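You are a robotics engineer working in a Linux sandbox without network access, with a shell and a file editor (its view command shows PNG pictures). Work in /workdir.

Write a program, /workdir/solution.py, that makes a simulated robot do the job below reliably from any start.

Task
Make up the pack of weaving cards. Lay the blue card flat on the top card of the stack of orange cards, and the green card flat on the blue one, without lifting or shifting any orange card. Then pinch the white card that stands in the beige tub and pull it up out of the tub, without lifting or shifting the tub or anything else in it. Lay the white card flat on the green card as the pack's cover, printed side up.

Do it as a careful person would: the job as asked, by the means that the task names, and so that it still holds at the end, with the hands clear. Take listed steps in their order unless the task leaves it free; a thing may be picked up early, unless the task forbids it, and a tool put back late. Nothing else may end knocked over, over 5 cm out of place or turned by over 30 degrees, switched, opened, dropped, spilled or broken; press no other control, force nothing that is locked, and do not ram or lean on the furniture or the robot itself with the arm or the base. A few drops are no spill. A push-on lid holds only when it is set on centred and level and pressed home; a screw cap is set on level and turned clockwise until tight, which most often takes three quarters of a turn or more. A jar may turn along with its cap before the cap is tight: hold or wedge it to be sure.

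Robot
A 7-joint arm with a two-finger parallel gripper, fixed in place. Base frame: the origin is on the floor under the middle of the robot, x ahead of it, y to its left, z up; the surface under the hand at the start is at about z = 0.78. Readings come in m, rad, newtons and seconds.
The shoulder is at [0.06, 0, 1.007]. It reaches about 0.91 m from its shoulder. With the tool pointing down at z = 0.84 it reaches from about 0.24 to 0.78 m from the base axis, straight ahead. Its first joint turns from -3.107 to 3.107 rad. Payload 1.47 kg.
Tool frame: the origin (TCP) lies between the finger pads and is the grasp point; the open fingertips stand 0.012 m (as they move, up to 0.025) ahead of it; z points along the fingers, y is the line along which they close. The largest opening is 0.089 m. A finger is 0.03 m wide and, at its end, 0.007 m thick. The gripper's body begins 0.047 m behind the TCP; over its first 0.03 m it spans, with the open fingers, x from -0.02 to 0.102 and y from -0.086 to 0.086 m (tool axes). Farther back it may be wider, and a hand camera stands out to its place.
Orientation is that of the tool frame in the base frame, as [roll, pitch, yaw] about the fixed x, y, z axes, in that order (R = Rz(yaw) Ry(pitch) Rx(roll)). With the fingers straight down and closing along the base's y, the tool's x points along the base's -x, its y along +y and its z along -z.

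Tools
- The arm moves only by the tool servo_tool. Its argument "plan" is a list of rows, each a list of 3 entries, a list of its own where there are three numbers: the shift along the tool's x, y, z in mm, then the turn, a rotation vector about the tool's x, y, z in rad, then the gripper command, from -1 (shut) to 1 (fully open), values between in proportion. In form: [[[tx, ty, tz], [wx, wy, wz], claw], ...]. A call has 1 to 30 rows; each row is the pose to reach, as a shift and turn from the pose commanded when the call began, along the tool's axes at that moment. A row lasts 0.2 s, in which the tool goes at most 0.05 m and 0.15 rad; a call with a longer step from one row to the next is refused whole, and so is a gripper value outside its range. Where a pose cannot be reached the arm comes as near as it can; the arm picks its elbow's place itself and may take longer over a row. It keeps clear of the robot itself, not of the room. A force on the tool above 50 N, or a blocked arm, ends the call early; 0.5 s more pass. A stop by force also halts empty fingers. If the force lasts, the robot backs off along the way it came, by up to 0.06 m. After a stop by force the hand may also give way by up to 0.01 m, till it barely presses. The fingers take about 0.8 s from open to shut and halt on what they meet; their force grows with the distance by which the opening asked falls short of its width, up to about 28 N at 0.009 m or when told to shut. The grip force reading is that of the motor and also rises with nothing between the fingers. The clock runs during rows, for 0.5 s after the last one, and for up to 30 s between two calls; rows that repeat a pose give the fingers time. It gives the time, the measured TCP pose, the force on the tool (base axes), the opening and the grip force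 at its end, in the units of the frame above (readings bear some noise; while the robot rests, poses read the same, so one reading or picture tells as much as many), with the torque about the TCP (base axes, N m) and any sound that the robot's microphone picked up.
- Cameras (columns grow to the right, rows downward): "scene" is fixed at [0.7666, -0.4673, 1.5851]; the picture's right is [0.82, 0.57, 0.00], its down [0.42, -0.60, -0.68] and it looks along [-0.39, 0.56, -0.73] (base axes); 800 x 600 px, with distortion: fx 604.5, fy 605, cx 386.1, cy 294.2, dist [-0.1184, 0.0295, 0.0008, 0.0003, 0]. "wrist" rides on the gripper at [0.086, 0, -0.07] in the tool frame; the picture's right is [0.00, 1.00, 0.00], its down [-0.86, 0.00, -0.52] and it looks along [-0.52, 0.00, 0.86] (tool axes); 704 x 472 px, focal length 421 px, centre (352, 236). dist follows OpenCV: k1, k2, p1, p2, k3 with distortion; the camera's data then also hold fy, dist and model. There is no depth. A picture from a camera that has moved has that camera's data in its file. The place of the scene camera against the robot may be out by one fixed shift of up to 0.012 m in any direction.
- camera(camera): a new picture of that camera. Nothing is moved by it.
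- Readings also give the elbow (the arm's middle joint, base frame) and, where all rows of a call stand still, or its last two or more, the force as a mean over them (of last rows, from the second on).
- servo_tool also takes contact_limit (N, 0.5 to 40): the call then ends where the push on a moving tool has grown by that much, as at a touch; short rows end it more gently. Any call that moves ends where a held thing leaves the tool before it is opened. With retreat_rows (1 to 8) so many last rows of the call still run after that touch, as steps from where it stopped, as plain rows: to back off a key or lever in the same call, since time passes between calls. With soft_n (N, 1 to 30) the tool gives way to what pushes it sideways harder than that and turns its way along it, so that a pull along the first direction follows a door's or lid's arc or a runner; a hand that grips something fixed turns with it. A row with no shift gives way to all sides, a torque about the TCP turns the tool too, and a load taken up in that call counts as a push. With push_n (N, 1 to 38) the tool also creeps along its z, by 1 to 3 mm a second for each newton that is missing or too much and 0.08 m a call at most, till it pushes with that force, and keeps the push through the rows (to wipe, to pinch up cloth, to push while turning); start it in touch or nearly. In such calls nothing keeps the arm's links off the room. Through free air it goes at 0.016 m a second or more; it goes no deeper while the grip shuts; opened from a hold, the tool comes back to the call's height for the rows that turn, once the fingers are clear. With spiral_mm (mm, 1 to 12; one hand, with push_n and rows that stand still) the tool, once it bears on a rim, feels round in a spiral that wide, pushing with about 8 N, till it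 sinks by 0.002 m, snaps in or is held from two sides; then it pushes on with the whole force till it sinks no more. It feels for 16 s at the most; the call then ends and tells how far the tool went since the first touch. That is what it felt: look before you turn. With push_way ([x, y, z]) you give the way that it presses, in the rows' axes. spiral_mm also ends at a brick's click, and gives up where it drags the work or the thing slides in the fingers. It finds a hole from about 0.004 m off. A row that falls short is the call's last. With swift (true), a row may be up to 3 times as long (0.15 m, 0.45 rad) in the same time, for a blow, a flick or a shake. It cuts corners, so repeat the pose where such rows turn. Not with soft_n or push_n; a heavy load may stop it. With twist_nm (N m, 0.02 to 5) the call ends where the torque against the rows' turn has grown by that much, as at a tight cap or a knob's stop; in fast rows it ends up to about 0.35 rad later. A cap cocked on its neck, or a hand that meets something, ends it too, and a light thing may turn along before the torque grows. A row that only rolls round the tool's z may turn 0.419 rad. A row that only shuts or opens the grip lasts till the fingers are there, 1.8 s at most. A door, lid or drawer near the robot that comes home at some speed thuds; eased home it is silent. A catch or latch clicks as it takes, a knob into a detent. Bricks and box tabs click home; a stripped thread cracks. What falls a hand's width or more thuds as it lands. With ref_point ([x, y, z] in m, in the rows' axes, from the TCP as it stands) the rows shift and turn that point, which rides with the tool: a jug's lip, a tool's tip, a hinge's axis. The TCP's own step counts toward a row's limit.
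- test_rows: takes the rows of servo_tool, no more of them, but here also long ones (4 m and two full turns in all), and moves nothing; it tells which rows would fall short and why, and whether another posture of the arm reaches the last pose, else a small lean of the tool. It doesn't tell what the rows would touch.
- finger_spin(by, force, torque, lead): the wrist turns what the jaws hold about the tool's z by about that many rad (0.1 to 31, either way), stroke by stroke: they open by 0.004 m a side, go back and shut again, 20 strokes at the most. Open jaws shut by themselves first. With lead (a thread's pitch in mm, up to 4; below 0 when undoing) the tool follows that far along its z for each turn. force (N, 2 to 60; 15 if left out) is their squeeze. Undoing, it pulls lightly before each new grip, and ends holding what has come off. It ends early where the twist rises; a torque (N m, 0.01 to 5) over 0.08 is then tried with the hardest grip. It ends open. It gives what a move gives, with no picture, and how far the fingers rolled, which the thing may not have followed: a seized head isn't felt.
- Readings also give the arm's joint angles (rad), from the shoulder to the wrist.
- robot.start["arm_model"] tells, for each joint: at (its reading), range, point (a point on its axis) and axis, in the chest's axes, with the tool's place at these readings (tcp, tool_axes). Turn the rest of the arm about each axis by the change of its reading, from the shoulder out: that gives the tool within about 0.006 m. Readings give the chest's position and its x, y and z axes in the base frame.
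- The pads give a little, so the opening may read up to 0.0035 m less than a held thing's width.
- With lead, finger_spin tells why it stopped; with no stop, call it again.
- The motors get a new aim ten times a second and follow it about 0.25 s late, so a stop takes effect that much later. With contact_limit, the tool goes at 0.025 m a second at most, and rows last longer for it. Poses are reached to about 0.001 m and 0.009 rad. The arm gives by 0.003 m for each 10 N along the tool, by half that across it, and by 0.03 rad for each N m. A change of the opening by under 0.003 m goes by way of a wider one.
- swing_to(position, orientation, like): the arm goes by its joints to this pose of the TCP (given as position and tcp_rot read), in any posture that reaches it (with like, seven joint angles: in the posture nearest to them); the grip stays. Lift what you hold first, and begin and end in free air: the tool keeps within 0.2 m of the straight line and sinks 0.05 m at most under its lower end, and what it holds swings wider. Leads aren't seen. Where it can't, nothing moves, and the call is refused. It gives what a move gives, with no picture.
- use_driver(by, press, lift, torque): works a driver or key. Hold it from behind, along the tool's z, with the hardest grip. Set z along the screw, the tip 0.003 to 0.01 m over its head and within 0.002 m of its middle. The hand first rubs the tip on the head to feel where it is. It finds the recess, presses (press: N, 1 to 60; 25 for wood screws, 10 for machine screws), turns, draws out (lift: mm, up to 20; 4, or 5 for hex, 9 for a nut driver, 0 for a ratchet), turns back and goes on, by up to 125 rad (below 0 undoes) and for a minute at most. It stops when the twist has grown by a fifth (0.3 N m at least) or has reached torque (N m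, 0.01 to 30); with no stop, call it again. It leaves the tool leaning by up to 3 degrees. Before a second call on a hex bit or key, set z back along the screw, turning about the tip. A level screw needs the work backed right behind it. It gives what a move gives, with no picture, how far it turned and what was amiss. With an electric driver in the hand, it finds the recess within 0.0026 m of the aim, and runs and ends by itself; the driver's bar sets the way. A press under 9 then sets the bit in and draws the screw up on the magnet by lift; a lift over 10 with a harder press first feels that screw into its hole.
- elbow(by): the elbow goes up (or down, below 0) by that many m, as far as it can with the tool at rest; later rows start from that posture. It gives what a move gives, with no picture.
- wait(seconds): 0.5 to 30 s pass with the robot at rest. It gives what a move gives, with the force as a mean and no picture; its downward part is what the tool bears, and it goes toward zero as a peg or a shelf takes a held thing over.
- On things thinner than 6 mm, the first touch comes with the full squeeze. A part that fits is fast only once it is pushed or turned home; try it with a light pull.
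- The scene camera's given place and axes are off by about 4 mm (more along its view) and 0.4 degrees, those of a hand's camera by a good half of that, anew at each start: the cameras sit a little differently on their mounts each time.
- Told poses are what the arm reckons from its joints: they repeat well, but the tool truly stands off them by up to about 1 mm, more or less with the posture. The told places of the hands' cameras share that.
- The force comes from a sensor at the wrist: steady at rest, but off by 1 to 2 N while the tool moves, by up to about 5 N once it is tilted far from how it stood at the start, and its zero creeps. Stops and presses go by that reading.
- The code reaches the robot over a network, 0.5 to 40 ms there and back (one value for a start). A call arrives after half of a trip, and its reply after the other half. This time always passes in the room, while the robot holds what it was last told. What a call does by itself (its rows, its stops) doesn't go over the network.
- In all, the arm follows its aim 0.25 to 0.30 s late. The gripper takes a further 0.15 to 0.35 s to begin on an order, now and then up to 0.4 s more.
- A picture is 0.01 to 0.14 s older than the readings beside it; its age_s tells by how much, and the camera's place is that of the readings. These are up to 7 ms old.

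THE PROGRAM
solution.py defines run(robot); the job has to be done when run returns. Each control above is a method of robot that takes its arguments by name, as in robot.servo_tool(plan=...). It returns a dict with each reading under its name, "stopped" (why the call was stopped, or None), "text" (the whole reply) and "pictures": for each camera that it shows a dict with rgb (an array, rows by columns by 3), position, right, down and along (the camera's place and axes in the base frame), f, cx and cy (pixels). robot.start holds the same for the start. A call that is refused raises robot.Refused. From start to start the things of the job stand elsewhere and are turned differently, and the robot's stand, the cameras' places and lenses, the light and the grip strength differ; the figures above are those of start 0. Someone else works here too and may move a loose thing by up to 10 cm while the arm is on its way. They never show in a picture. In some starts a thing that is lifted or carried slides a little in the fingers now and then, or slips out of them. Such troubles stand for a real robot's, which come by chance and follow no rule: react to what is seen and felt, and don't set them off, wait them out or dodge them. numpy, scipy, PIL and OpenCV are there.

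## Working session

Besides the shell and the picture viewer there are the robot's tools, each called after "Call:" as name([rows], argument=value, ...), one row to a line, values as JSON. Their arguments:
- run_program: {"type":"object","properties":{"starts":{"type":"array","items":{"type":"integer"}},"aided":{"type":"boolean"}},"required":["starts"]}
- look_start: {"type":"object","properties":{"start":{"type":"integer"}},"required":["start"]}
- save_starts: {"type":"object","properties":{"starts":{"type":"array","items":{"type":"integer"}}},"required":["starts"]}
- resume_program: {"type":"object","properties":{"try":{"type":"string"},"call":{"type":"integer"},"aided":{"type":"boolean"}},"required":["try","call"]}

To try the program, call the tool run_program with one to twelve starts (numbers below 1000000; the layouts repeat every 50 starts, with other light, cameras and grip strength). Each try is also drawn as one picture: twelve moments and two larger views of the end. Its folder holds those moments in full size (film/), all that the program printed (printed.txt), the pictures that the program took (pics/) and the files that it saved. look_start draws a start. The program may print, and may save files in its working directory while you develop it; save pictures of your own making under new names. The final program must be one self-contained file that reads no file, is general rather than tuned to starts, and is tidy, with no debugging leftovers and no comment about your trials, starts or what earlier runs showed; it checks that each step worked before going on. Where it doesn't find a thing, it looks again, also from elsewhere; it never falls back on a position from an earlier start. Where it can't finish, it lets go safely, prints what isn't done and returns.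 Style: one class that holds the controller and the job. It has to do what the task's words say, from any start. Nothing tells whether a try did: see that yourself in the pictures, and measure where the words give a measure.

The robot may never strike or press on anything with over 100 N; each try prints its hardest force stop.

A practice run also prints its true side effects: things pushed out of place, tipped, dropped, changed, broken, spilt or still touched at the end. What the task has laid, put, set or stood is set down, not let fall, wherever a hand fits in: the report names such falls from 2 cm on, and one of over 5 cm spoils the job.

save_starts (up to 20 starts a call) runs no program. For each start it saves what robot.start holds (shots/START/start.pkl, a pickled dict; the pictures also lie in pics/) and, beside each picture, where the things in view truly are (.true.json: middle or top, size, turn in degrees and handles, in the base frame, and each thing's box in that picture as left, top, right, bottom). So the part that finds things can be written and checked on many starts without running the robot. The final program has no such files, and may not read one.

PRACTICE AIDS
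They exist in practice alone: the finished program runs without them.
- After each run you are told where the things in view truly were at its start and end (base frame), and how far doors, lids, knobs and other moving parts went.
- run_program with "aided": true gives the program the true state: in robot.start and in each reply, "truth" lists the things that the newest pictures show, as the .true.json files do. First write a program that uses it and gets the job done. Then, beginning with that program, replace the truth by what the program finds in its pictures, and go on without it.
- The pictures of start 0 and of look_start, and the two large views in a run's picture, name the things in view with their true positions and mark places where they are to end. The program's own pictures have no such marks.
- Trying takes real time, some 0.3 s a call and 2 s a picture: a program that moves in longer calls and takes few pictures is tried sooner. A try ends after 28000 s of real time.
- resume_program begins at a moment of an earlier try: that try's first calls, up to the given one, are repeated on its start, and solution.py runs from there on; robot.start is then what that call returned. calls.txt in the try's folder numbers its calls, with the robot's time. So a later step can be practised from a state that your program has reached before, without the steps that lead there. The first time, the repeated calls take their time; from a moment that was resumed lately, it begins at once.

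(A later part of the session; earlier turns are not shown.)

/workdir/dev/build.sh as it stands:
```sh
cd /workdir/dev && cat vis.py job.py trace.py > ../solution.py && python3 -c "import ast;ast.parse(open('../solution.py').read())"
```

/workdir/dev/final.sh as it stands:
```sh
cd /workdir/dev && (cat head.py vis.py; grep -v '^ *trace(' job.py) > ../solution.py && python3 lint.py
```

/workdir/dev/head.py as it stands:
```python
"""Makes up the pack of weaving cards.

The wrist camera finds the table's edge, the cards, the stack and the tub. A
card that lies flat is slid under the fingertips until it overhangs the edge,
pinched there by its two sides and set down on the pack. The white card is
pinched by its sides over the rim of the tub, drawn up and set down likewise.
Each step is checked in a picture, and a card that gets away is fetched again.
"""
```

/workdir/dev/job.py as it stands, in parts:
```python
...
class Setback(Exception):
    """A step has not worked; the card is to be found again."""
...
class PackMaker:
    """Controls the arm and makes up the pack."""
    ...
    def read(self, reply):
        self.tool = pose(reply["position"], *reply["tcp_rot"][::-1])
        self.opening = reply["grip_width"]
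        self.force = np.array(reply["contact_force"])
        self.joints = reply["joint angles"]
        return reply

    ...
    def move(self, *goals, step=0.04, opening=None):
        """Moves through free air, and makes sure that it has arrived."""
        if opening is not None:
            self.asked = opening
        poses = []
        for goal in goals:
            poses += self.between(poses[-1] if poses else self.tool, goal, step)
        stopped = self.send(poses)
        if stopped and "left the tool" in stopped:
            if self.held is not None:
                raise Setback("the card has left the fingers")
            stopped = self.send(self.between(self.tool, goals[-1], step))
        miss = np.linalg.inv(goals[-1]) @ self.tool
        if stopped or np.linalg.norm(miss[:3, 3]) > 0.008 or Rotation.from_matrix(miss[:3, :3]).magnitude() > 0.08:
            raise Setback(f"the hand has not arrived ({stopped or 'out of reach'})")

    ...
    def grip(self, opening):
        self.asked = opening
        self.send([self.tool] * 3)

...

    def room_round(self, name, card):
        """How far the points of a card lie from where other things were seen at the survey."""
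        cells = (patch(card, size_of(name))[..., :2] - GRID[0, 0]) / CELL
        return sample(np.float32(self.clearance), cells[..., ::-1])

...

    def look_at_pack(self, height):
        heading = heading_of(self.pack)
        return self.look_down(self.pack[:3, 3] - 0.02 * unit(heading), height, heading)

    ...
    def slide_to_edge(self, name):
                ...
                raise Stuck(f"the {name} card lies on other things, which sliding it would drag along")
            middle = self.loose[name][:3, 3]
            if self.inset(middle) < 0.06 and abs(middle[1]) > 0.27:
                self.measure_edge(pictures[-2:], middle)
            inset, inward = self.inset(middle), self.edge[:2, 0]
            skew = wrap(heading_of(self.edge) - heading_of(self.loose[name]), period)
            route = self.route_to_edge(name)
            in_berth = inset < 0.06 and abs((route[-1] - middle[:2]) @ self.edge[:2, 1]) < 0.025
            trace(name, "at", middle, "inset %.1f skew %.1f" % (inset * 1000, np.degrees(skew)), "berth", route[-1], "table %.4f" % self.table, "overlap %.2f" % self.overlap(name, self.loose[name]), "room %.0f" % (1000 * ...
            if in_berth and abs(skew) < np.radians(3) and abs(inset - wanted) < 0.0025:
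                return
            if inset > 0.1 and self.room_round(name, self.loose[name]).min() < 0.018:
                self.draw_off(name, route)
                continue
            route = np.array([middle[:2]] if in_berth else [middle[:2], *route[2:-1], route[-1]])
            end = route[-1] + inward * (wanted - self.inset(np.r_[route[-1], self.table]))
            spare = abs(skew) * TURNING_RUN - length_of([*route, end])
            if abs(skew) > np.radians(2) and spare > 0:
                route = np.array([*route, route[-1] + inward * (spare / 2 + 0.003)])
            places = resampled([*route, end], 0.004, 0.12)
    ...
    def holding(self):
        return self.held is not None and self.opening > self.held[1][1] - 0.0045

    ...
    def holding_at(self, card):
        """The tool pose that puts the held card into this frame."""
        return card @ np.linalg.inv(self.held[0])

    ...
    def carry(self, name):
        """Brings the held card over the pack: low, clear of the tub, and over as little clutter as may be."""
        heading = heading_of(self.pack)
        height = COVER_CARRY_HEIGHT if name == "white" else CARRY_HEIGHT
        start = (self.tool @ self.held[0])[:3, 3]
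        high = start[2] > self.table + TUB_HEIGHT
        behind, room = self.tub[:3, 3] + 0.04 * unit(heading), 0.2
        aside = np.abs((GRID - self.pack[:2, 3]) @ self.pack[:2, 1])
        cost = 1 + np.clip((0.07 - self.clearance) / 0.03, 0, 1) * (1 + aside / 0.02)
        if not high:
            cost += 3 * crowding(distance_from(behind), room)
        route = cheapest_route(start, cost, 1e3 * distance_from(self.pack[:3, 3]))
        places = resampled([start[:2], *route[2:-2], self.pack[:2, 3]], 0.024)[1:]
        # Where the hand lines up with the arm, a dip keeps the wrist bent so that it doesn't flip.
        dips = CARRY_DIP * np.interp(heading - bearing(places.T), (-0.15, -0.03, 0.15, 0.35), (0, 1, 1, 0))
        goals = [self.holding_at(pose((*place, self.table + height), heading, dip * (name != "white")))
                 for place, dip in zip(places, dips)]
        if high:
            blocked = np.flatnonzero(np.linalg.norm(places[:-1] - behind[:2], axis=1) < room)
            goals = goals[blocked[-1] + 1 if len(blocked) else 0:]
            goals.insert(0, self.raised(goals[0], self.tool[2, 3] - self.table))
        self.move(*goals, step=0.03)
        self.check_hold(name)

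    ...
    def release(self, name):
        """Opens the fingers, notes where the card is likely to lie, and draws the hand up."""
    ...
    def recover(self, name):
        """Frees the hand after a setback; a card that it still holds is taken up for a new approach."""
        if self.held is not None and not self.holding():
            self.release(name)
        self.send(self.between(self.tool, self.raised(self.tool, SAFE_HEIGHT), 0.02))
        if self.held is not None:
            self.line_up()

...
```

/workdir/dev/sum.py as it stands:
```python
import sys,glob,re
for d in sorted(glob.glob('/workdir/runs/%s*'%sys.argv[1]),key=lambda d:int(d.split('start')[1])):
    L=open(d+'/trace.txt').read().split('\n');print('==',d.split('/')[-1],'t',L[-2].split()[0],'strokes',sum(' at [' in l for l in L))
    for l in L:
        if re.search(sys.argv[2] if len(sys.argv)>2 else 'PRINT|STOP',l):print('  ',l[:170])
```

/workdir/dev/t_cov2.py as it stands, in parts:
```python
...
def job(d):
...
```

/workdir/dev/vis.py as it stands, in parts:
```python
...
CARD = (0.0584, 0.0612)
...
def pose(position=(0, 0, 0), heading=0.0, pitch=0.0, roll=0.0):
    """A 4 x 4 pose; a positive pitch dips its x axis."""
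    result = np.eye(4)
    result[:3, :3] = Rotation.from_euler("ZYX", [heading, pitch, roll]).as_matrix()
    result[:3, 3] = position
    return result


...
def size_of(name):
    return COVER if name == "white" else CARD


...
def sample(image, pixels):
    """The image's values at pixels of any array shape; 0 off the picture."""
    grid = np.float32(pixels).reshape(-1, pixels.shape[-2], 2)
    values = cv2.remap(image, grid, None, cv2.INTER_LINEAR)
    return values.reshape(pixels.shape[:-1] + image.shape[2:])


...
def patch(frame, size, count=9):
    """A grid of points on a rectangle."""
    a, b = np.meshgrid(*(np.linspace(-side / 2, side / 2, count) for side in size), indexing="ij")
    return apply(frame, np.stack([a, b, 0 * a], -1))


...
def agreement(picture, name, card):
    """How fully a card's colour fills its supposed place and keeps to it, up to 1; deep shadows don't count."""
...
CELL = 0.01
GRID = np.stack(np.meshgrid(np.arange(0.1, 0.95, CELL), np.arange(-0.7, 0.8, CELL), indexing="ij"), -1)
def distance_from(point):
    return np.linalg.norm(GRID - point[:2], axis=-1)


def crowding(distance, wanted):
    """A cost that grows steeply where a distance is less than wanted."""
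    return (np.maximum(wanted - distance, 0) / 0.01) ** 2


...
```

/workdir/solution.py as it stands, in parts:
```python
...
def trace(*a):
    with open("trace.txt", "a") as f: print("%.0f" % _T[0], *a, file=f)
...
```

Call:
run_program(starts=[70,71,72,73,74,75,76,77,78,79])

```text
start 70: the program ran to its end; ended at 219 s after 154 calls; force stops 0; side effects: none; picture: runs/046_start70/film.png
truly, at the start (base frame, m): blue card blank middle [0.351, 0.455, 0.78], turned -128.0 degrees; weaving card middle [0.799, 0.221, 0.789], turned -83.0 degrees; green card blank middle [0.392, 0.012, 0.78], turned -17.0 degrees; pasteboard stock card middle [0.526, 0.013, 0.845], turned -33.0 degrees; waste tub middle [0.548, -0.002, 0.828], turned -124.0 degrees
truly, at the end (base frame, m): pasteboard stock card middle [0.799, 0.221, 0.792], turned 7.0 degrees; waste tub middle [0.548, -0.002, 0.828], turned -124.0 degrees; brass bead bangle middle [0.548, -0.002, 0.787], turned -123.0 degrees; bead box lid middle [0.721, 0.073, 0.805], turned to -0.0 degrees (shut 0.0, open 170.0); red bead box middle [0.721, 0.07, 0.792], turned -91.0 degrees; black bead bag middle [0.83, 0.015, 0.786], turned -90.0 degrees; threading chart middle [0.683, 0.27, 0.78], its own corners [[0.627, 0.36, 0.78], [0.621, 0.184, 0.78], [0.739, 0.18, 0.78], [0.745, 0.356, 0.78]], 100% lying open; gold bugle bead bag middle [0.83, 0.066, 0.783], turned -90.0 degrees; clear seed bead bag middle [0.832, 0.132, 0.783], turned -90.0 degrees; weaving card middle [0.803, 0.219, 0.78], turned -73.0 degrees; measuring jug middle [0.86, -0.178, 0.852], turned 180.0 degrees; shell disc bag middle [0.921, 0.094, 0.784], turned -90.0 degrees; bead scale middle [0.79, -0.32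, 0.789], turned -90.0 degrees; amber bead bag middle [0.908, 0.176, 0.786], turned -90.0 degrees
truly, parts that move: bead box lid turns from 0 (shut) to 170 (open) degrees: -0 at the start, -0 to -0 on the way, -0 at the end
The pack is made up: blue, green and the white cover.

start 71: the program ran to its end; ended at 192 s after 146 calls; force stops 0; side effects: none; picture: runs/046_start71/film.png
truly, at the start (base frame, m): blue card blank middle [0.295, 0.463, 0.78], turned -8.0 degrees; weaving card middle [0.699, 0.271, 0.789], turned -83.0 degrees; green card blank middle [0.455, 0.21, 0.78], turned -120.0 degrees; pasteboard stock card middle [0.298, 0.104, 0.845], turned -173.0 degrees; waste tub middle [0.272, 0.101, 0.828], turned 97.0 degrees; brass bead bangle middle [0.272, 0.101, 0.787], turned 97.0 degrees; threading chart middle [0.583, 0.32, 0.78], its own corners [[0.527, 0.41, 0.78], [0.521, 0.234, 0.78], [0.639, 0.23, 0.78], [0.645, 0.406, 0.78]], 100% lying open
truly, at the end (base frame, m): pasteboard stock card middle [0.698, 0.271, 0.792], turned 7.0 degrees; waste tub middle [0.272, 0.101, 0.828], turned 97.0 degrees; brass bead bangle middle [0.272, 0.101, 0.787], turned 97.0 degrees; bead box lid middle [0.621, 0.123, 0.805], turned to -0.0 degrees (shut 0.0, open 170.0); red bead box middle [0.621, 0.12, 0.792], turned -91.0 degrees; threading chart middle [0.583, 0.32, 0.78], its own corners [[0.527, 0.41, 0.78], [0.521, 0.234, 0.78], [0.639, 0.23, 0.78], [0.645, 0.406, 0.78]], 100% lying open; black bead bag middle [0.73, 0.065, 0.786], turned -90.0 degrees; gold bugle bead bag middle [0.73, 0.116, 0.783], turned -90.0 degrees; clear seed bead bag middle [0.732, 0.182, 0.783], turned -90.0 degrees
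truly, parts that move: bead scale tare button slides from 0 (shut) to 2 (open) mm: -0 at the start, -0 to -0 on the way, -0 at the end; bead box lid turns from 0 (shut) to 170 (open) degrees: -0 at the start, -0 to -0 on the way, -0 at the end
The pack is made up: blue, green and the white cover.

start 72: the program ran to its end; ended at 216 s after 154 calls; force stops 0; side effects: none; picture: runs/046_start72/film.png
truly, at the start (base frame, m): blue card blank middle [0.498, 0.235, 0.78], turned -71.0 degrees; weaving card middle [0.799, 0.271, 0.789], turned -83.0 degrees; green card blank middle [0.364, 0.017, 0.78], turned 116.0 degrees; pasteboard stock card middle [0.516, -0.091, 0.845], turned -99.0 degrees; waste tub middle [0.512, -0.117, 0.828], turned 171.0 degrees; brass bead bangle middle [0.512, -0.117, 0.787], turned 171.0 degrees; blue bead jar lid middle [0.4, -0.46, 0.837], turned -90.0 degrees; blue bead jar middle [0.4, -0.46, 0.81], turned -90.0 degrees; bead dish middle [0.55, -0.42, 0.796], turned -90.0 degrees; bead scale tare button middle [0.704, -0.325, 0.799], slid to -0.0 (shut 0.0, open 0.002)
truly, at the end (base frame, m): pasteboard stock card middle [0.799, 0.271, 0.792], turned 7.0 degrees; waste tub middle [0.512, -0.117, 0.828], turned 171.0 degrees; brass bead bangle middle [0.512, -0.117, 0.787], turned 171.0 degrees; bead box lid middle [0.721, 0.123, 0.805], turned to -0.0 degrees (shut 0.0, open 170.0); red bead box middle [0.721, 0.12, 0.792], turned -91.0 degrees; bead scale middle [0.79, -0.27, 0.789], turned -90.0 degrees; measuring jug middle [0.86, -0.128, 0.852], turned -180.0 degrees; black bead bag middle [0.83, 0.065, 0.786], turned -90.0 degrees; gold bugle bead bag middle [0.83, 0.116, 0.783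], turned -90.0 degrees
truly, parts that move: bead scale tare button slides from 0 (shut) to 2 (open) mm: -0 at the start, -0 to -0 on the way, -0 at the end; bead box lid turns from 0 (shut) to 170 (open) degrees: -0 at the start, -0 to -0 on the way, -0 at the end
The pack is made up: blue, green and the white cover.

start 73: the program ran to its end; ended at 192 s after 146 calls; force stops 0; side effects: none; picture: runs/046_start73/film.png
truly, at the start (base frame, m): blue card blank middle [0.356, 0.423, 0.78], turned -161.0 degrees; weaving card middle [0.749, 0.271, 0.789], turned -83.0 degrees; green card blank middle [0.397, 0.174, 0.78], turned -51.0 degrees; pasteboard stock card middle [0.5, 0.023, 0.845], turned -114.0 degrees; waste tub middle [0.489, -0.001, 0.828], turned 156.0 degrees; brass bead bangle middle [0.489, -0.001, 0.787], turned 156.0 degrees; bead box lid middle [0.671, 0.123, 0.805], turned to -0.0 degrees (shut 0.0, open 170.0)
truly, at the end (base frame, m): pasteboard stock card middle [0.75, 0.271, 0.792], turned 7.0 degrees; waste tub middle [0.489, -0.001, 0.828], turned 156.0 degrees; brass bead bangle middle [0.489, -0.001, 0.787], turned 156.0 degrees; bead box lid middle [0.671, 0.123, 0.805], turned to -0.0 degrees (shut 0.0, open 170.0); red bead box middle [0.671, 0.12, 0.792], turned -91.0 degrees; black bead bag middle [0.78, 0.065, 0.786], turned -90.0 degrees; gold bugle bead bag middle [0.78, 0.116, 0.783], turned -90.0 degrees; measuring jug middle [0.81, -0.128, 0.852], turned 180.0 degrees; clear seed bead bag middle [0.782, 0.182, 0.783], turned -90.0 degrees; threading chart middle [0.633, 0.32, 0.78], its own corners [[0.577, 0.41, 0.78], [0.571, 0.234, 0.78], [0.689, 0.23, 0.78], [0.695, 0.406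, 0.78]], 100% lying open; bead scale tare button middle [0.654, -0.325, 0.799], slid to -0.0 (shut 0.0, open 0.002); bead scale middle [0.74, -0.27, 0.789], turned -90.0 degrees; large pompom ring middle [0.853, 0.049, 0.781], turned -90.0 degrees; small pompom ring middle [0.856, 0.052, 0.783], turned -90.0 degrees; shell disc bag middle [0.871, 0.144, 0.784], turned -90.0 degrees; bead dish middle [0.5, -0.42, 0.796], turned -90.0 degrees
truly, parts that move: bead box lid turns from 0 (shut) to 170 (open) degrees: -0 at the start, -0 to -0 on the way, -0 at the end; bead scale tare button slides from 0 (shut) to 2 (open) mm: -0 at the start, -0 to -0 on the way, -0 at the end
The pack is made up: blue, green and the white cover.

start 74: the program ran to its end; ended at 226 s after 170 calls; force stops 0; side effects: none; picture: runs/046_start74/film.png
truly, at the start (base frame, m): blue card blank middle [0.277, 0.249, 0.78], turned -53.0 degrees; weaving card middle [0.699, 0.221, 0.789], turned -83.0 degrees; green card blank middle [0.33, 0.149, 0.78], turned -27.0 degrees; pasteboard stock card middle [0.348, -0.193, 0.845], turned -95.0 degrees; waste tub middle [0.346, -0.219, 0.828], turned 175.0 degrees; threading chart middle [0.583, 0.27, 0.78], its own corners [[0.527, 0.36, 0.78], [0.521, 0.184, 0.78], [0.639, 0.18, 0.78], [0.645, 0.356, 0.78]], 100% lying open; lace bobbin bag middle [0.629, 0.417, 0.789], turned -90.0 degrees; drop spindle middle [0.72, 0.429, 0.796], turned -13.0 degrees
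truly, at the end (base frame, m): pasteboard stock card middle [0.698, 0.22, 0.792], turned 7.0 degrees; waste tub middle [0.346, -0.219, 0.828], turned 175.0 degrees; brass bead bangle middle [0.346, -0.219, 0.787], turned 175.0 degrees; bead dish middle [0.45, -0.47, 0.796], turned -90.0 degrees; blue bead jar lid middle [0.3, -0.51, 0.837], turned -90.0 degrees; blue bead jar middle [0.3, -0.51, 0.81], turned -90.0 degrees; bead scale tare button middle [0.604, -0.375, 0.799], slid to -0.0 (shut 0.0, open 0.002); bead scale middle [0.69, -0.32, 0.789], turned -90.0 degrees; bead box lid middle [0.621, 0.073, 0.805], turned to -0.0 degrees (shut 0.0, open 170.0); red bead box middle [0.621, 0.07, 0.792], turned -91.0 degrees; red bead jar lid middle [0.32, -0.63, 0.837], turned -90.0 degrees; measuring jug middle [0.76, -0.178, 0.852], turned 180.0 degrees; red bead jar middle [0.32, -0.63, 0.81], turned -90.0 degrees
truly, parts that move: bead scale tare button slides from 0 (shut) to 2 (open) mm: -0 at the start, -0 to -0 on the way, -0 at the end; bead box lid turns from 0 (shut) to 170 (open) degrees: -0 at the start, -0 to -0 on the way, -0 at the end
The green card: it has moved.
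The pack is made up: blue, green and the white cover.

start 75: the program ran to its end; ended at 296 s after 211 calls; force stops 0; side effects: none; picture: runs/046_start75/film.png
truly, at the start (base frame, m): blue card blank middle [0.53, 0.327, 0.78], turned -107.0 degrees; weaving card middle [0.749, 0.271, 0.789], turned -83.0 degrees; green card blank middle [0.405, 0.302, 0.78], turned -93.0 degrees; pasteboard stock card middle [0.461, -0.049, 0.845], turned -136.0 degrees; waste tub middle [0.442, -0.068, 0.828], turned 134.0 degrees; bead box lid middle [0.671, 0.123, 0.805], turned to -0.0 degrees (shut 0.0, open 170.0); red bead box middle [0.671, 0.12, 0.792], turned -91.0 degrees; brass bead bangle middle [0.442, -0.068, 0.787], turned 134.0 degrees; threading chart middle [0.633, 0.32, 0.78], its own corners [[0.577, 0.41, 0.78], [0.571, 0.234, 0.78], [0.689, 0.23, 0.78], [0.695, 0.406, 0.78]], 100% lying open; weaving card middle [0.749, 0.271, 0.789], turned -83.0 degrees; weaving card middle [0.749, 0.272, 0.788], turned -83.0 degrees; weaving card middle [0.75, 0.271, 0.787], turned -84.0 degrees; weaving card middle [0.75, 0.271, 0.786], turned -83.0 degrees; weaving card middle [0.75, 0.27, 0.785], turned -84.0 degrees; weaving card middle [0.751, 0.27, 0.784], turned -83.0 degrees; weaving card middle [0.751, 0.27, 0.784], turned -83.0 degrees
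truly, at the end (base frame, m): pasteboard stock card middle [0.747, 0.273, 0.792], turned 7.0 degrees; waste tub middle [0.442, -0.068, 0.828], turned 134.0 degrees; brass bead bangle middle [0.442, -0.068, 0.787], turned 134.0 degrees; bead box lid middle [0.671, 0.123, 0.805], turned to -0.0 degrees (shut 0.0, open 170.0); red bead box middle [0.671, 0.12, 0.792], turned -91.0 degrees; black bead bag middle [0.78, 0.065, 0.786], turned -90.0 degrees; bead scale middle [0.74, -0.27, 0.789], turned -90.0 degrees; bead dish middle [0.5, -0.42, 0.796], turned -90.0 degrees; measuring jug middle [0.81, -0.128, 0.852], turned 180.0 degrees; gold bugle bead bag middle [0.78, 0.116, 0.783], turned -90.0 degrees; clear seed bead bag middle [0.782, 0.182, 0.783], turned -90.0 degrees; large pompom ring middle [0.853, 0.049, 0.781], turned -90.0 degrees
truly, parts that move: bead box lid turns from 0 (shut) to 170 (open) degrees: -0 at the start, -0 to -0 on the way, -0 at the end
The green card: the card has left the fingers.
The green card: it is not in the fingers.
The pack is made up: blue, green and the white cover.

start 76: the program ran to its end; ended at 253 s after 189 calls; force stops 0; side effects: none; picture: runs/046_start76/film.png
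truly, at the start (base frame, m): blue card blank middle [0.302, 0.594, 0.78], turned 50.0 degrees; weaving card middle [0.699, 0.321, 0.789], turned -83.0 degrees; green card blank middle [0.459, 0.363, 0.78], turned 99.0 degrees; pasteboard stock card middle [0.431, -0.004, 0.845], turned 139.0 degrees; waste tub middle [0.411, 0.014, 0.828], turned 49.0 degrees; brass bead bangle middle [0.411, 0.014, 0.787], turned 49.0 degrees; bead box lid middle [0.621, 0.173, 0.805], turned to -0.0 degrees (shut 0.0, open 170.0); red bead box middle [0.621, 0.17, 0.792], turned -91.0 degrees; measuring jug middle [0.76, -0.078, 0.852], turned 180.0 degrees; black bead bag middle [0.73, 0.115, 0.786], turned -90.0 degrees; bead scale tare button middle [0.604, -0.275, 0.799], slid to -0.0 (shut 0.0, open 0.002); gold bugle bead bag middle [0.73, 0.166, 0.783], turned -90.0 degrees; bead scale middle [0.69, -0.22, 0.789], turned -90.0 degrees
truly, at the end (base frame, m): pasteboard stock card middle [0.699, 0.321, 0.792], turned 7.0 degrees; waste tub middle [0.411, 0.014, 0.828], turned 49.0 degrees; brass bead bangle middle [0.411, 0.014, 0.787], turned 49.0 degrees; bead box lid middle [0.621, 0.173, 0.805], turned to -0.0 degrees (shut 0.0, open 170.0); red bead box middle [0.621, 0.17, 0.792], turned -91.0 degrees; black bead bag middle [0.73, 0.115, 0.786], turned -90.0 degrees; measuring jug middle [0.76, -0.078, 0.852], turned 180.0 degrees; gold bugle bead bag middle [0.73, 0.166, 0.783], turned -90.0 degrees; bead scale middle [0.69, -0.22, 0.789], turned -90.0 degrees; clear seed bead bag middle [0.732, 0.232, 0.783], turned -90.0 degrees; bead dish middle [0.45, -0.37, 0.796], turned -90.0 degrees; large pompom ring middle [0.803, 0.099, 0.781], turned -90.0 degrees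; threading chart middle [0.583, 0.37, 0.78], its own corners [[0.527, 0.46, 0.78], [0.521, 0.284, 0.78], [0.639, 0.28, 0.78], [0.645, 0.456, 0.78]], 100% lying open; small pompom ring middle [0.806, 0.102, 0.783], turned -90.0 degrees
truly, parts that move: bead box lid turns from 0 (shut) to 170 (open) degrees: -0 at the start, -0 to -0 on the way, -0 at the end; bead scale tare button slides from 0 (shut) to 2 (open) mm: -0 at the start, -0 to -0 on the way, -0 at the end
The pack is made up: blue, green and the white cover.

start 77: the program ran to its end; ended at 219 s after 161 calls; force stops 0; side effects: none; picture: runs/046_start77/film.png
truly, at the start (base frame, m): blue card blank middle [0.563, 0.198, 0.78], turned -25.0 degrees; weaving card middle [0.799, 0.271, 0.789], turned -83.0 degrees; green card blank middle [0.434, 0.252, 0.78], turned -121.0 degrees; pasteboard stock card middle [0.555, -0.075, 0.845], turned 66.0 degrees; waste tub middle [0.566, -0.051, 0.828], turned -24.0 degrees; brass bead bangle middle [0.566, -0.051, 0.787], turned -24.0 degrees; bead box lid middle [0.721, 0.123, 0.805], turned to -0.0 degrees (shut 0.0, open 170.0); red bead box middle [0.721, 0.12, 0.792], turned -91.0 degrees; threading chart middle [0.683, 0.32, 0.78], its own corners [[0.627, 0.41, 0.78], [0.621, 0.234, 0.78], [0.739, 0.23, 0.78], [0.745, 0.406, 0.78]], 100% lying open
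truly, at the end (base frame, m): pasteboard stock card middle [0.797, 0.271, 0.792], turned 6.0 degrees; waste tub middle [0.566, -0.051, 0.828], turned -24.0 degrees; brass bead bangle middle [0.566, -0.051, 0.787], turned -24.0 degrees; bead box lid middle [0.721, 0.123, 0.805], turned to -0.0 degrees (shut 0.0, open 170.0); red bead box middle [0.721, 0.12, 0.792], turned -91.0 degrees; black bead bag middle [0.83, 0.065, 0.786], turned -90.0 degrees; measuring jug middle [0.86, -0.128, 0.852], turned 180.0 degrees; bead scale middle [0.79, -0.27, 0.789], turned -90.0 degrees; gold bugle bead bag middle [0.83, 0.116, 0.783], turned -90.0 degrees; clear seed bead bag middle [0.832, 0.182, 0.783], turned -90.0 degrees; large pompom ring middle [0.903, 0.048, 0.781], turned -90.0 degrees; small pompom ring middle [0.906, 0.052, 0.783], turned -90.0 degrees; threading chart middle [0.683, 0.32, 0.78], its own corners [[0.627, 0.41, 0.78], [0.621, 0.234, 0.78], [0.739, 0.23, 0.78], [0.745, 0.406, 0.78]], 100% lying open; weaving card middle [0.802, 0.27, 0.783], turned -80.0 degrees; weaving card middle [0.803, 0.269, 0.781], turned -77.0 degrees; weaving card middle [0.804, 0.269, 0.78], turned -73.0 degrees
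truly, parts that move: bead box lid turns from 0 (shut) to 170 (open) degrees: -0 at the start, -0 to -0 on the way, -0 at the end; bead scale tare button slides from 0 (shut) to 2 (open) mm: -0 at the start, -0 to -0 on the way, -0 at the end
The pack is made up: blue, green and the white cover.

start 78: the program ran to its end; ended at 260 s after 185 calls; force stops 0; side effects: none; picture: runs/046_start78/film.png
truly, at the start (base frame, m): blue card blank middle [0.468, 0.503, 0.78], turned 80.0 degrees; weaving card middle [0.749, 0.271, 0.789], turned -83.0 degrees; green card blank middle [0.495, 0.39, 0.78], turned -179.0 degrees; pasteboard stock card middle [0.369, -0.014, 0.845], turned 14.0 degrees; waste tub middle [0.395, -0.008, 0.828], turned -77.0 degrees; threading chart middle [0.633, 0.32, 0.78], its own corners [[0.577, 0.41, 0.78], [0.571, 0.234, 0.78], [0.689, 0.23, 0.78], [0.695, 0.406, 0.78]], 100% lying open; brass bead bangle middle [0.395, -0.008, 0.787], turned -77.0 degrees
truly, at the end (base frame, m): pasteboard stock card middle [0.748, 0.27, 0.792], turned 7.0 degrees; waste tub middle [0.395, -0.008, 0.828], turned -76.0 degrees; brass bead bangle middle [0.395, -0.008, 0.787], turned -76.0 degrees; bead box lid middle [0.671, 0.123, 0.805], turned to -0.0 degrees (shut 0.0, open 170.0); red bead box middle [0.671, 0.12, 0.792], turned -91.0 degrees; black bead bag middle [0.78, 0.065, 0.786], turned -90.0 degrees; gold bugle bead bag middle [0.78, 0.116, 0.783], turned -90.0 degrees; bead scale tare button middle [0.654, -0.325, 0.799], slid to -0.0 (shut 0.0, open 0.002); threading chart middle [0.633, 0.32, 0.78], its own corners [[0.577, 0.41, 0.78], [0.571, 0.234, 0.78], [0.689, 0.23, 0.78], [0.695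, 0.406, 0.78]], 100% lying open; measuring jug middle [0.81, -0.128, 0.852], turned 180.0 degrees; clear seed bead bag middle [0.782, 0.182, 0.783], turned -90.0 degrees; bead scale middle [0.74, -0.27, 0.789], turned -90.0 degrees; bead dish middle [0.5, -0.42, 0.796], turned -90.0 degrees
truly, parts that move: bead scale tare button slides from 0 (shut) to 2 (open) mm: -0 at the start, -0 to -0 on the way, -0 at the end; bead box lid turns from 0 (shut) to 170 (open) degrees: -0 at the start, -0 to -0 on the way, -0 at the end
The green card: the card has left the fingers.
The green card: it is not in the fingers.
The pack is made up: blue, green and the white cover.

start 79: the program ran to its end; ended at 212 s after 153 calls; force stops 0; side effects: none; picture: runs/046_start79/film.png
truly, at the start (base frame, m): blue card blank middle [0.517, 0.26, 0.78], turned 29.0 degrees; weaving card middle [0.749, 0.321, 0.789], turned -83.0 degrees; green card blank middle [0.372, 0.205, 0.78], turned 170.0 degrees; pasteboard stock card middle [0.455, -0.062, 0.845], turned -74.0 degrees; waste tub middle [0.462, -0.088, 0.828], turned -165.0 degrees; bead box lid middle [0.671, 0.173, 0.805], turned to -0.0 degrees (shut 0.0, open 170.0); threading chart middle [0.633, 0.37, 0.78], its own corners [[0.577, 0.46, 0.78], [0.571, 0.284, 0.78], [0.689, 0.28, 0.78], [0.695, 0.456, 0.78]], 100% lying open; red bead box middle [0.671, 0.17, 0.792], turned -91.0 degrees
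truly, at the end (base frame, m): pasteboard stock card middle [0.749, 0.321, 0.792], turned 7.0 degrees; waste tub middle [0.462, -0.088, 0.828], turned -165.0 degrees; brass bead bangle middle [0.462, -0.088, 0.787], turned -164.0 degrees; bead dish middle [0.5, -0.37, 0.796], turned -90.0 degrees; bead scale middle [0.74, -0.22, 0.789], turned -90.0 degrees; blue bead jar lid middle [0.35, -0.41, 0.837], turned -90.0 degrees; bead box lid middle [0.671, 0.173, 0.805], turned to -0.0 degrees (shut 0.0, open 170.0); blue bead jar middle [0.35, -0.41, 0.81], turned -90.0 degrees; red bead box middle [0.671, 0.17, 0.792], turned -91.0 degrees; measuring jug middle [0.81, -0.078, 0.852], turned 180.0 degrees; black bead bag middle [0.78, 0.115, 0.786], turned -90.0 degrees; gold bugle bead bag middle [0.78, 0.166, 0.783], turned -90.0 degrees
truly, parts that move: bead box lid turns from 0 (shut) to 170 (open) degrees: -0 at the start, -0 to -0 on the way, -0 at the end
The pack is made up: blue, green and the white cover.
```

```bash
cd /workdir/dev; cat /workdir/runs/04[56]*/trace.txt | grep " still " | awk '{print $4}' | sort | uniq -c; grep -H " still " /workdir/runs/04[56]*/trace.txt | grep -v "1.00" | cut -c15-; python3 sum.py 046_start74 'green|PRINT|pinch' | cut -c1-110 | tail -14; python3 sum.py 046_start7[58] 'PRINT|STOP|green at|hold|pinch' | cut -c1-120 | grep -B5 -A3 "card has left"
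```

```text
      1 0.00
      1 0.99
     83 1.00
046_start76/trace.txt:30 still blue 0.00
046_start79/trace.txt:42 still blue 0.99
   113 green at [0.23  0.304 0.78 ] inset 9.8 skew 0.4 berth [0.26 0.32] table 0.7794 overlap 0.00 room 270
   119 before pinch [0.    0.043 0.   ] q 0.01
   119 PRINT The green card: it has moved.
   134 green at [0.288 0.359 0.78 ] inset 68.4 skew -0.3 berth [0.26 0.36] table 0.7794 overlap 0.00 room 212
   139 still green 1.00
   145 green at [0.233 0.359 0.78 ] inset 12.1 skew 1.4 berth [0.26 0.36] table 0.7794 overlap 0.00 room 221
   150 still green 1.00
   154 green at [0.229 0.359 0.78 ] inset 8.3 skew -0.2 berth [0.26 0.36] table 0.7794 overlap 0.00 room 220
   160 before pinch [ 0.188 -0.351  0.   ] q 1.00
   165 pinch 0.0608 of 0.0612 [0.4 0.8 1. ]
   180 laid green [(array([-0.542,  0.005,  0.   ]), 0, 0.8)]
   196 pinch 0.0760 of 0.0764 [0.4 1.1 0.6]
   218 on pack top green None
   222 PRINT The pack is made up: blue, green and the white cover.
   154 green at [0.28  0.355 0.781] inset 8.9 skew -0.3 berth [0.31 0.37] table 0.7803 overlap 0.00 room 56
   160 before pinch [-0.294  0.06   0.   ] q 0.98
   165 pinch 0.0580 of 0.0584 [-0.9  1.8  1.5]
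   168 hold [ 0.536 -0.827  0.121] [-0.21  -2.039  0.183] q 1.00 w 0.0580
   171 STOP in row 14: the held thing left the tool; the commanded [0.5276, 0.2475, 0.8397] [1.4, 1.9, 0.8] [0.138, 0.23
   171 PRINT The green card: the card has left the fingers.
   176 PRINT The green card: it is not in the fingers.
   183 green at [0.455 0.285 0.781] inset 183.5 skew -7.4 berth [0.31 0.37] table 0.7803 overlap 0.00 room 91
   197 green at [0.363 0.333 0.781] inset 91.9 skew 0.8 berth [0.31 0.37] table 0.7803 overlap 0.00 room 47
--
   131 green at [0.28  0.389 0.781] inset 8.7 skew 0.3 berth [0.31 0.39] table 0.7802 overlap 0.00 room 79
   137 before pinch [ 0.14  -0.274  0.   ] q 0.98
   142 pinch 0.0609 of 0.0612 [-0.5  0.9  0.5]
   145 hold [ 0.728 -0.525  0.336] [0.115 0.314 0.156] q 1.00 w 0.0609
   148 STOP in row 10: the held thing left the tool; the commanded [0.4366, 0.2787, 0.8377] [-0.2, 0.6, 1.0] [0.319, 0.0
   148 PRINT The green card: the card has left the fingers.
   152 PRINT The green card: it is not in the fingers.
   159 green at [0.369 0.338 0.781] inset 98.7 skew -7.6 berth [0.31 0.38] table 0.7802 overlap 0.00 room 42
   174 green at [0.29  0.371 0.781] inset 19.0 skew -0.1 berth [0.31 0.38] table 0.7802 overlap 0.00 room 61
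```

```bash
cd /workdir/runs; awk '$1>166 && $1<178' 046_start75/joints.txt | awk '{print $1,$2,$3,$4,$(NF-1),$NF}'
```

```text
166.6 [0.2529, 0.3543, 0.8128] 0.058 13.9
168.1 [0.2937, 0.3549, 0.8398] 0.058 14.4
171.4 [0.5276, 0.2475, 0.8397] 0.0557 0.0
173.4 [0.5253, 0.2477, 0.9703] 0.0528 0.1
174.5 [0.5246, 0.248, 1.0504] 0.0528 0.0
175.8 [0.4306, 0.2352, 1.0509] 0.0528 0.1
177.6 [0.4308, 0.235, 1.0505] 0.0728 0.1
```

```bash
cd /workdir/dev; python3 - <<'E'
s=open('job.py').read()
a='''        if self.held is not None and not self.holding():
            self.release(name)
'''
assert s.count(a)==1
s=s.replace(a,'''        if self.held is not None:
            self.grip(self.asked)
            if not self.holding():
                self.release(name)
''')
open('job.py','w').write(s)
E
cat exp4.py; sh final.sh; sh build.sh
```

```text
# test: let the white card go once
_line = PackMaker.line_up
_done = []
def _c(self):
    if _done: return _line(self)
    _done.append(1)
    k = MODE[round(self.pack[1, 3] * 20 - 0.42) % 3]
    if k == "half":
        self.move(self.holding_at(pose((0.45, 0.28, self.table + 0.2), 0.5, 0.6)))
    if k == "high": _line(self)
    trace("TEST drop", k)
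    self.grip(FULL_OPENING); self.grip(0.05)
    raise Setback("test drop")
MODE = {1: "tub", 2: "high", 0: "half"}
PackMaker.line_up = _c
def run(robot):
    m = PackMaker(robot); m.to_lay = ["white"]; m.run()
1219 lines
```

```bash
cd /workdir/dev; cat exp4.py >> ../solution.py
```

```text
(no output)
```

Call:
run_program(starts=[79,82])

```text
start 79: the program ran to its end; ended at 134 s after 92 calls; force stops 0; side effects: blank green on the floor; blank green was dropped, not set down; stock card was dropped, not set down; picture: runs/047_start79/film.png
truly, at the start (base frame, m): blue card blank middle [0.517, 0.26, 0.78], turned 29.0 degrees; weaving card middle [0.749, 0.321, 0.789], turned -83.0 degrees; green card blank middle [0.372, 0.205, 0.78], turned 170.0 degrees; pasteboard stock card middle [0.455, -0.062, 0.845], turned -74.0 degrees; waste tub middle [0.462, -0.088, 0.828], turned -165.0 degrees; bead box lid middle [0.671, 0.173, 0.805], turned to -0.0 degrees (shut 0.0, open 170.0); threading chart middle [0.633, 0.37, 0.78], its own corners [[0.577, 0.46, 0.78], [0.571, 0.284, 0.78], [0.689, 0.28, 0.78], [0.695, 0.456, 0.78]], 100% lying open; red bead box middle [0.671, 0.17, 0.792], turned -91.0 degrees
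truly, at the end (base frame, m): blue card blank middle [0.518, 0.26, 0.78], turned 29.0 degrees; pasteboard stock card middle [0.739, 0.317, 0.79], turned 7.0 degrees; waste tub middle [0.462, -0.088, 0.828], turned -164.0 degrees; threading chart middle [0.633, 0.37, 0.78], its own corners [[0.577, 0.46, 0.78], [0.571, 0.284, 0.78], [0.689, 0.28, 0.78], [0.695, 0.456, 0.78]], 100% lying open; bead box lid middle [0.671, 0.173, 0.805], turned to -0.0 degrees (shut 0.0, open 170.0); clear seed bead bag middle [0.782, 0.232, 0.783], turned -90.0 degrees; red bead box middle [0.671, 0.17, 0.792], turned -91.0 degrees; drop spindle middle [0.77, 0.529, 0.796], turned -13.0 degrees; old shell piece bag middle [0.786, 0.423, 0.786], turned -90.0 degrees; green bead bag middle [0.855, 0.329, 0.786], turned -90.0 degrees; amber bead bag middle [0.858, 0.276, 0.786], turned -90.0 degrees; gold bugle bead bag middle [0.78, 0.166, 0.783], turned -90.0 degrees; lace bobbin bag middle [0.679, 0.517, 0.789], turned -90.0 degrees; shell disc bag middle [0.871, 0.194, 0.784], turned -90.0 degrees; bag of spare bags middle [0.859, 0.459, 0.782], turned -90.0 degrees; old card packet middle [0.794, 0.516, 0.782], turned -90.0 degrees
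truly, parts that move: bead box lid turns from 0 (shut) to 170 (open) degrees: -0 at the start, -0 to -0 on the way, -0 at the end; bead scale tare button slides from 0 (shut) to 2 (open) mm: -0 at the start, -0 to -0 on the way, -0 at the end
The white card: test drop.
The pack is made up: blue, green and the white cover.

start 82: the program ran to its end; ended at 144 s after 97 calls; force stops 0; side effects: none; picture: runs/047_start82/film.png
truly, at the start (base frame, m): blue card blank middle [0.36, 0.485, 0.78], turned -135.0 degrees; weaving card middle [0.749, 0.271, 0.789], turned -83.0 degrees; green card blank middle [0.431, 0.36, 0.78], turned -58.0 degrees; pasteboard stock card middle [0.449, 0.11, 0.845], turned -165.0 degrees; waste tub middle [0.423, 0.103, 0.828], turned 105.0 degrees
truly, at the end (base frame, m): green card blank middle [0.431, 0.36, 0.78], turned -58.0 degrees; pasteboard stock card middle [0.75, 0.271, 0.79], turned 7.0 degrees; waste tub middle [0.423, 0.103, 0.828], turned 105.0 degrees; threading chart middle [0.633, 0.32, 0.78], its own corners [[0.577, 0.41, 0.78], [0.571, 0.234, 0.78], [0.689, 0.23, 0.78], [0.695, 0.406, 0.78]], 100% lying open; bead box lid middle [0.671, 0.123, 0.805], turned to -0.0 degrees (shut 0.0, open 170.0); clear seed bead bag middle [0.782, 0.182, 0.783], turned -90.0 degrees; red bead box middle [0.671, 0.12, 0.792], turned -91.0 degrees; drop spindle middle [0.77, 0.479, 0.796], turned -13.0 degrees; old shell piece bag middle [0.786, 0.373, 0.786], turned -90.0 degrees; green bead bag middle [0.855, 0.279, 0.786], turned -90.0 degrees; amber bead bag middle [0.858, 0.226, 0.786], turned -90.0 degrees; gold bugle bead bag middle [0.78, 0.116, 0.783], turned -90.0 degrees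; lace bobbin bag middle [0.679, 0.467, 0.789], turned -90.0 degrees; shell disc bag middle [0.871, 0.144, 0.784], turned -90.0 degrees; bag of spare bags middle [0.859, 0.409, 0.782], turned -90.0 degrees; dark seed bead bag middle [0.89, 0.374, 0.783], turned -90.0 degrees
truly, parts that move: bead box lid turns from 0 (shut) to 170 (open) degrees: -0 at the start, -0 to -0 on the way, -0 at the end
The white card: test drop.
The pack is made up: blue, green and the white cover.
```

```bash
cd /workdir/dev; python3 sum.py 047 'white|hold|dip|down|pinch|TEST|STOP' | cut -c1-135
```

```text
== 047_start79 t 134 strokes 3
   39 pinch 0.0759 of 0.0764 [-0.1  0.6  0.2]
   43 hold [-0.289  0.066  0.161] [ 0.066 -0.437 -0.008] q 1.00 w 0.0759
   47 TEST drop half
   50 PRINT The white card: test drop.
   64 white at [0.394 0.263 0.781] inset 123.7 skew -25.4 berth [0.31 0.37] table 0.7800 overlap 0.00 room 20
   72 still white 0.99
   84 white at [0.347 0.351 0.782] inset 77.1 skew -1.7 berth [0.31 0.37] table 0.7809 overlap 0.00 room 41
   91 still white 0.96
   102 white at [0.305 0.369 0.782] inset 33.6 skew 0.7 berth [0.31 0.37] table 0.7809 overlap 0.00 room 61
   110 before pinch [ 0.243 -0.182  0.   ] q 1.00
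   114 pinch 0.0747 of 0.0764 [ 0.2 -1.5 -1. ]
   117 hold [10.21  -0.176 -6.607] [ 0.423 -3.932 -1.598] q 0.66 w 0.0747
   122 hold [-1.962  0.11  -0.108] [-0.625  0.036 -0.001] q 0.72 w 0.0747
   122 dip 0.0 lacking -6.0
   124 hold [0.107 0.375 0.203] [-1.805 -0.019 -0.002] q 0.79 w 0.0747
   124 dip 0.0 lacking -4.6
   125 down [-0.597 -0.227 -0.479] [ 0.4 -1.  -1.3] [0.258, 0.735, 0.211, 1.655, -0.988, 0.297, 1.129]
   130 laid white [(array([-10.189,  -3.27 ,   0.   ]), 0, 1.0)]
   134 PRINT The pack is made up: blue, green and the white cover.
== 047_start82 t 144 strokes 4
   38 pinch 0.0762 of 0.0764 [0.1 0.2 0.2]
   41 hold [-0.229 -0.119  0.579] [-0.132 -0.606  0.093] q 0.98 w 0.0762
   47 TEST drop high
   50 PRINT The white card: test drop.
   63 white at [0.424 0.233 0.781] inset 151.3 skew -10.0 berth [0.31 0.32] table 0.7800 overlap 0.00 room 92
   71 still white 0.93
   82 white at [0.34  0.276 0.78 ] inset 67.6 skew -1.8 berth [0.31 0.32] table 0.7796 overlap 0.00 room 175
   90 still white 0.94
   98 white at [0.313 0.317 0.78 ] inset 42.5 skew 0.3 berth [0.31 0.32] table 0.7796 overlap 0.00 room 203
   106 still white 0.93
   111 white at [0.306 0.317 0.78 ] inset 34.8 skew 0.5 berth [0.31 0.32] table 0.7796 overlap 0.00 room 211
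   120 before pinch [-1.752  0.121  0.   ] q 1.00
   125 pinch 0.0762 of 0.0764 [ 0.3  0.1 -0.2]
   127 hold [ 0.229 -0.43   0.467] [-0.3    0.101  0.326] q 1.00 w 0.0762
   132 hold [-0.137 -0.142 -2.538] [ 0.266  2.947 -0.16 ] q 0.94 w 0.0762
   132 dip 3.5 lacking -0.5
   133 hold [ 0.034 -0.013 -1.566] [-0.235  2.108 -0.068] q 0.98 w 0.0762
   133 dip 3.5 lacking -0.0
   135 down [-0.079  0.075 -0.329] [ 0.1  0.1 -0.3] [0.323, 0.7, 0.017, 1.723, -1.279, 0.141, 1.431]
   140 laid white [(array([1.219, 0.433, 0.   ]), 0, 1.0)]
   144 PRINT The pack is made up: blue, green and the white cover.
```

```bash
cd /workdir/dev; python3 - <<'E'
def edit(fn,pairs):
    s=open(fn).read()
    for a,b in pairs:
        assert s.count(a)==1,(a,s.count(a)); s=s.replace(a,b)
    open(fn,'w').write(s)
s=open('job.py').read()
edit('job.py',[(s[s.index("    def room_round("):s.index("    def look_at_pack(")],'''    def room_for(self, name):
        """How far the grid's points lie from clutter and from the other loose cards."""
        others = [distance_from(card[:3, 3]) - max(CARD) / 2 for key, card in self.loose.items() if key != name]
        return np.min([self.clearance, *others], 0)

    def overlap(self, name, card):
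        """The share of a card that lies on clutter."""
        return np.mean(values_under(self.clearance, card, size_of(name)) < CELL / 2)

'''),
('''"room %.0f" % (1000 * self.room_round(name, self.loose[name]).min())''','''"room %.0f" % (1000 * values_under(self.room_for(name), self.loose[name], size_of(name)).min())'''),
('''self.room_round(name, self.loose[name]).min() < 0.018''','''values_under(self.room_for(name), self.loose[name], size_of(name)).min() < 0.018'''),
('''np.clip((0.07 - self.clearance) / 0.03''','''np.clip((0.07 - self.room_for(name)) / 0.03'''),
])
edit('vis.py',[('''def crowding(''','''def values_under(values, card, size):
    """The grid's values at points all over a card."""
    cells = (patch(card, size)[..., :2] - GRID[0, 0]) / CELL
    return sample(np.float32(values), cells[..., ::-1])


def crowding(''')])
E
cat > exp9.py <<'E'

# test: let the blue card go once, over the green one
_carry = PackMaker.carry
_done = []
def _c(self, name):
    if _done: return _carry(self, name)
    _done.append(1)
    off = {0: (0.03, 0.02), 1: (-0.025, -0.02), 2: (0.005, 0.008)}[round(self.pack[1, 3] * 20 - 0.42) % 3]
    self.move(self.holding_at(pose((*(self.loose["green"][:2, 3] + off), self.table + 0.045), 0.1)))
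    trace("TEST drop", off)
    self.grip(0.07); self.grip(0.05)
    raise Setback("test drop")
PackMaker.carry = _c
def run(robot):
    m = PackMaker(robot); m.to_lay = ["blue", "green"]; m.run()
E
sh final.sh; sh build.sh; cat exp9.py >> ../solution.py
```

```text
1225 lines
```

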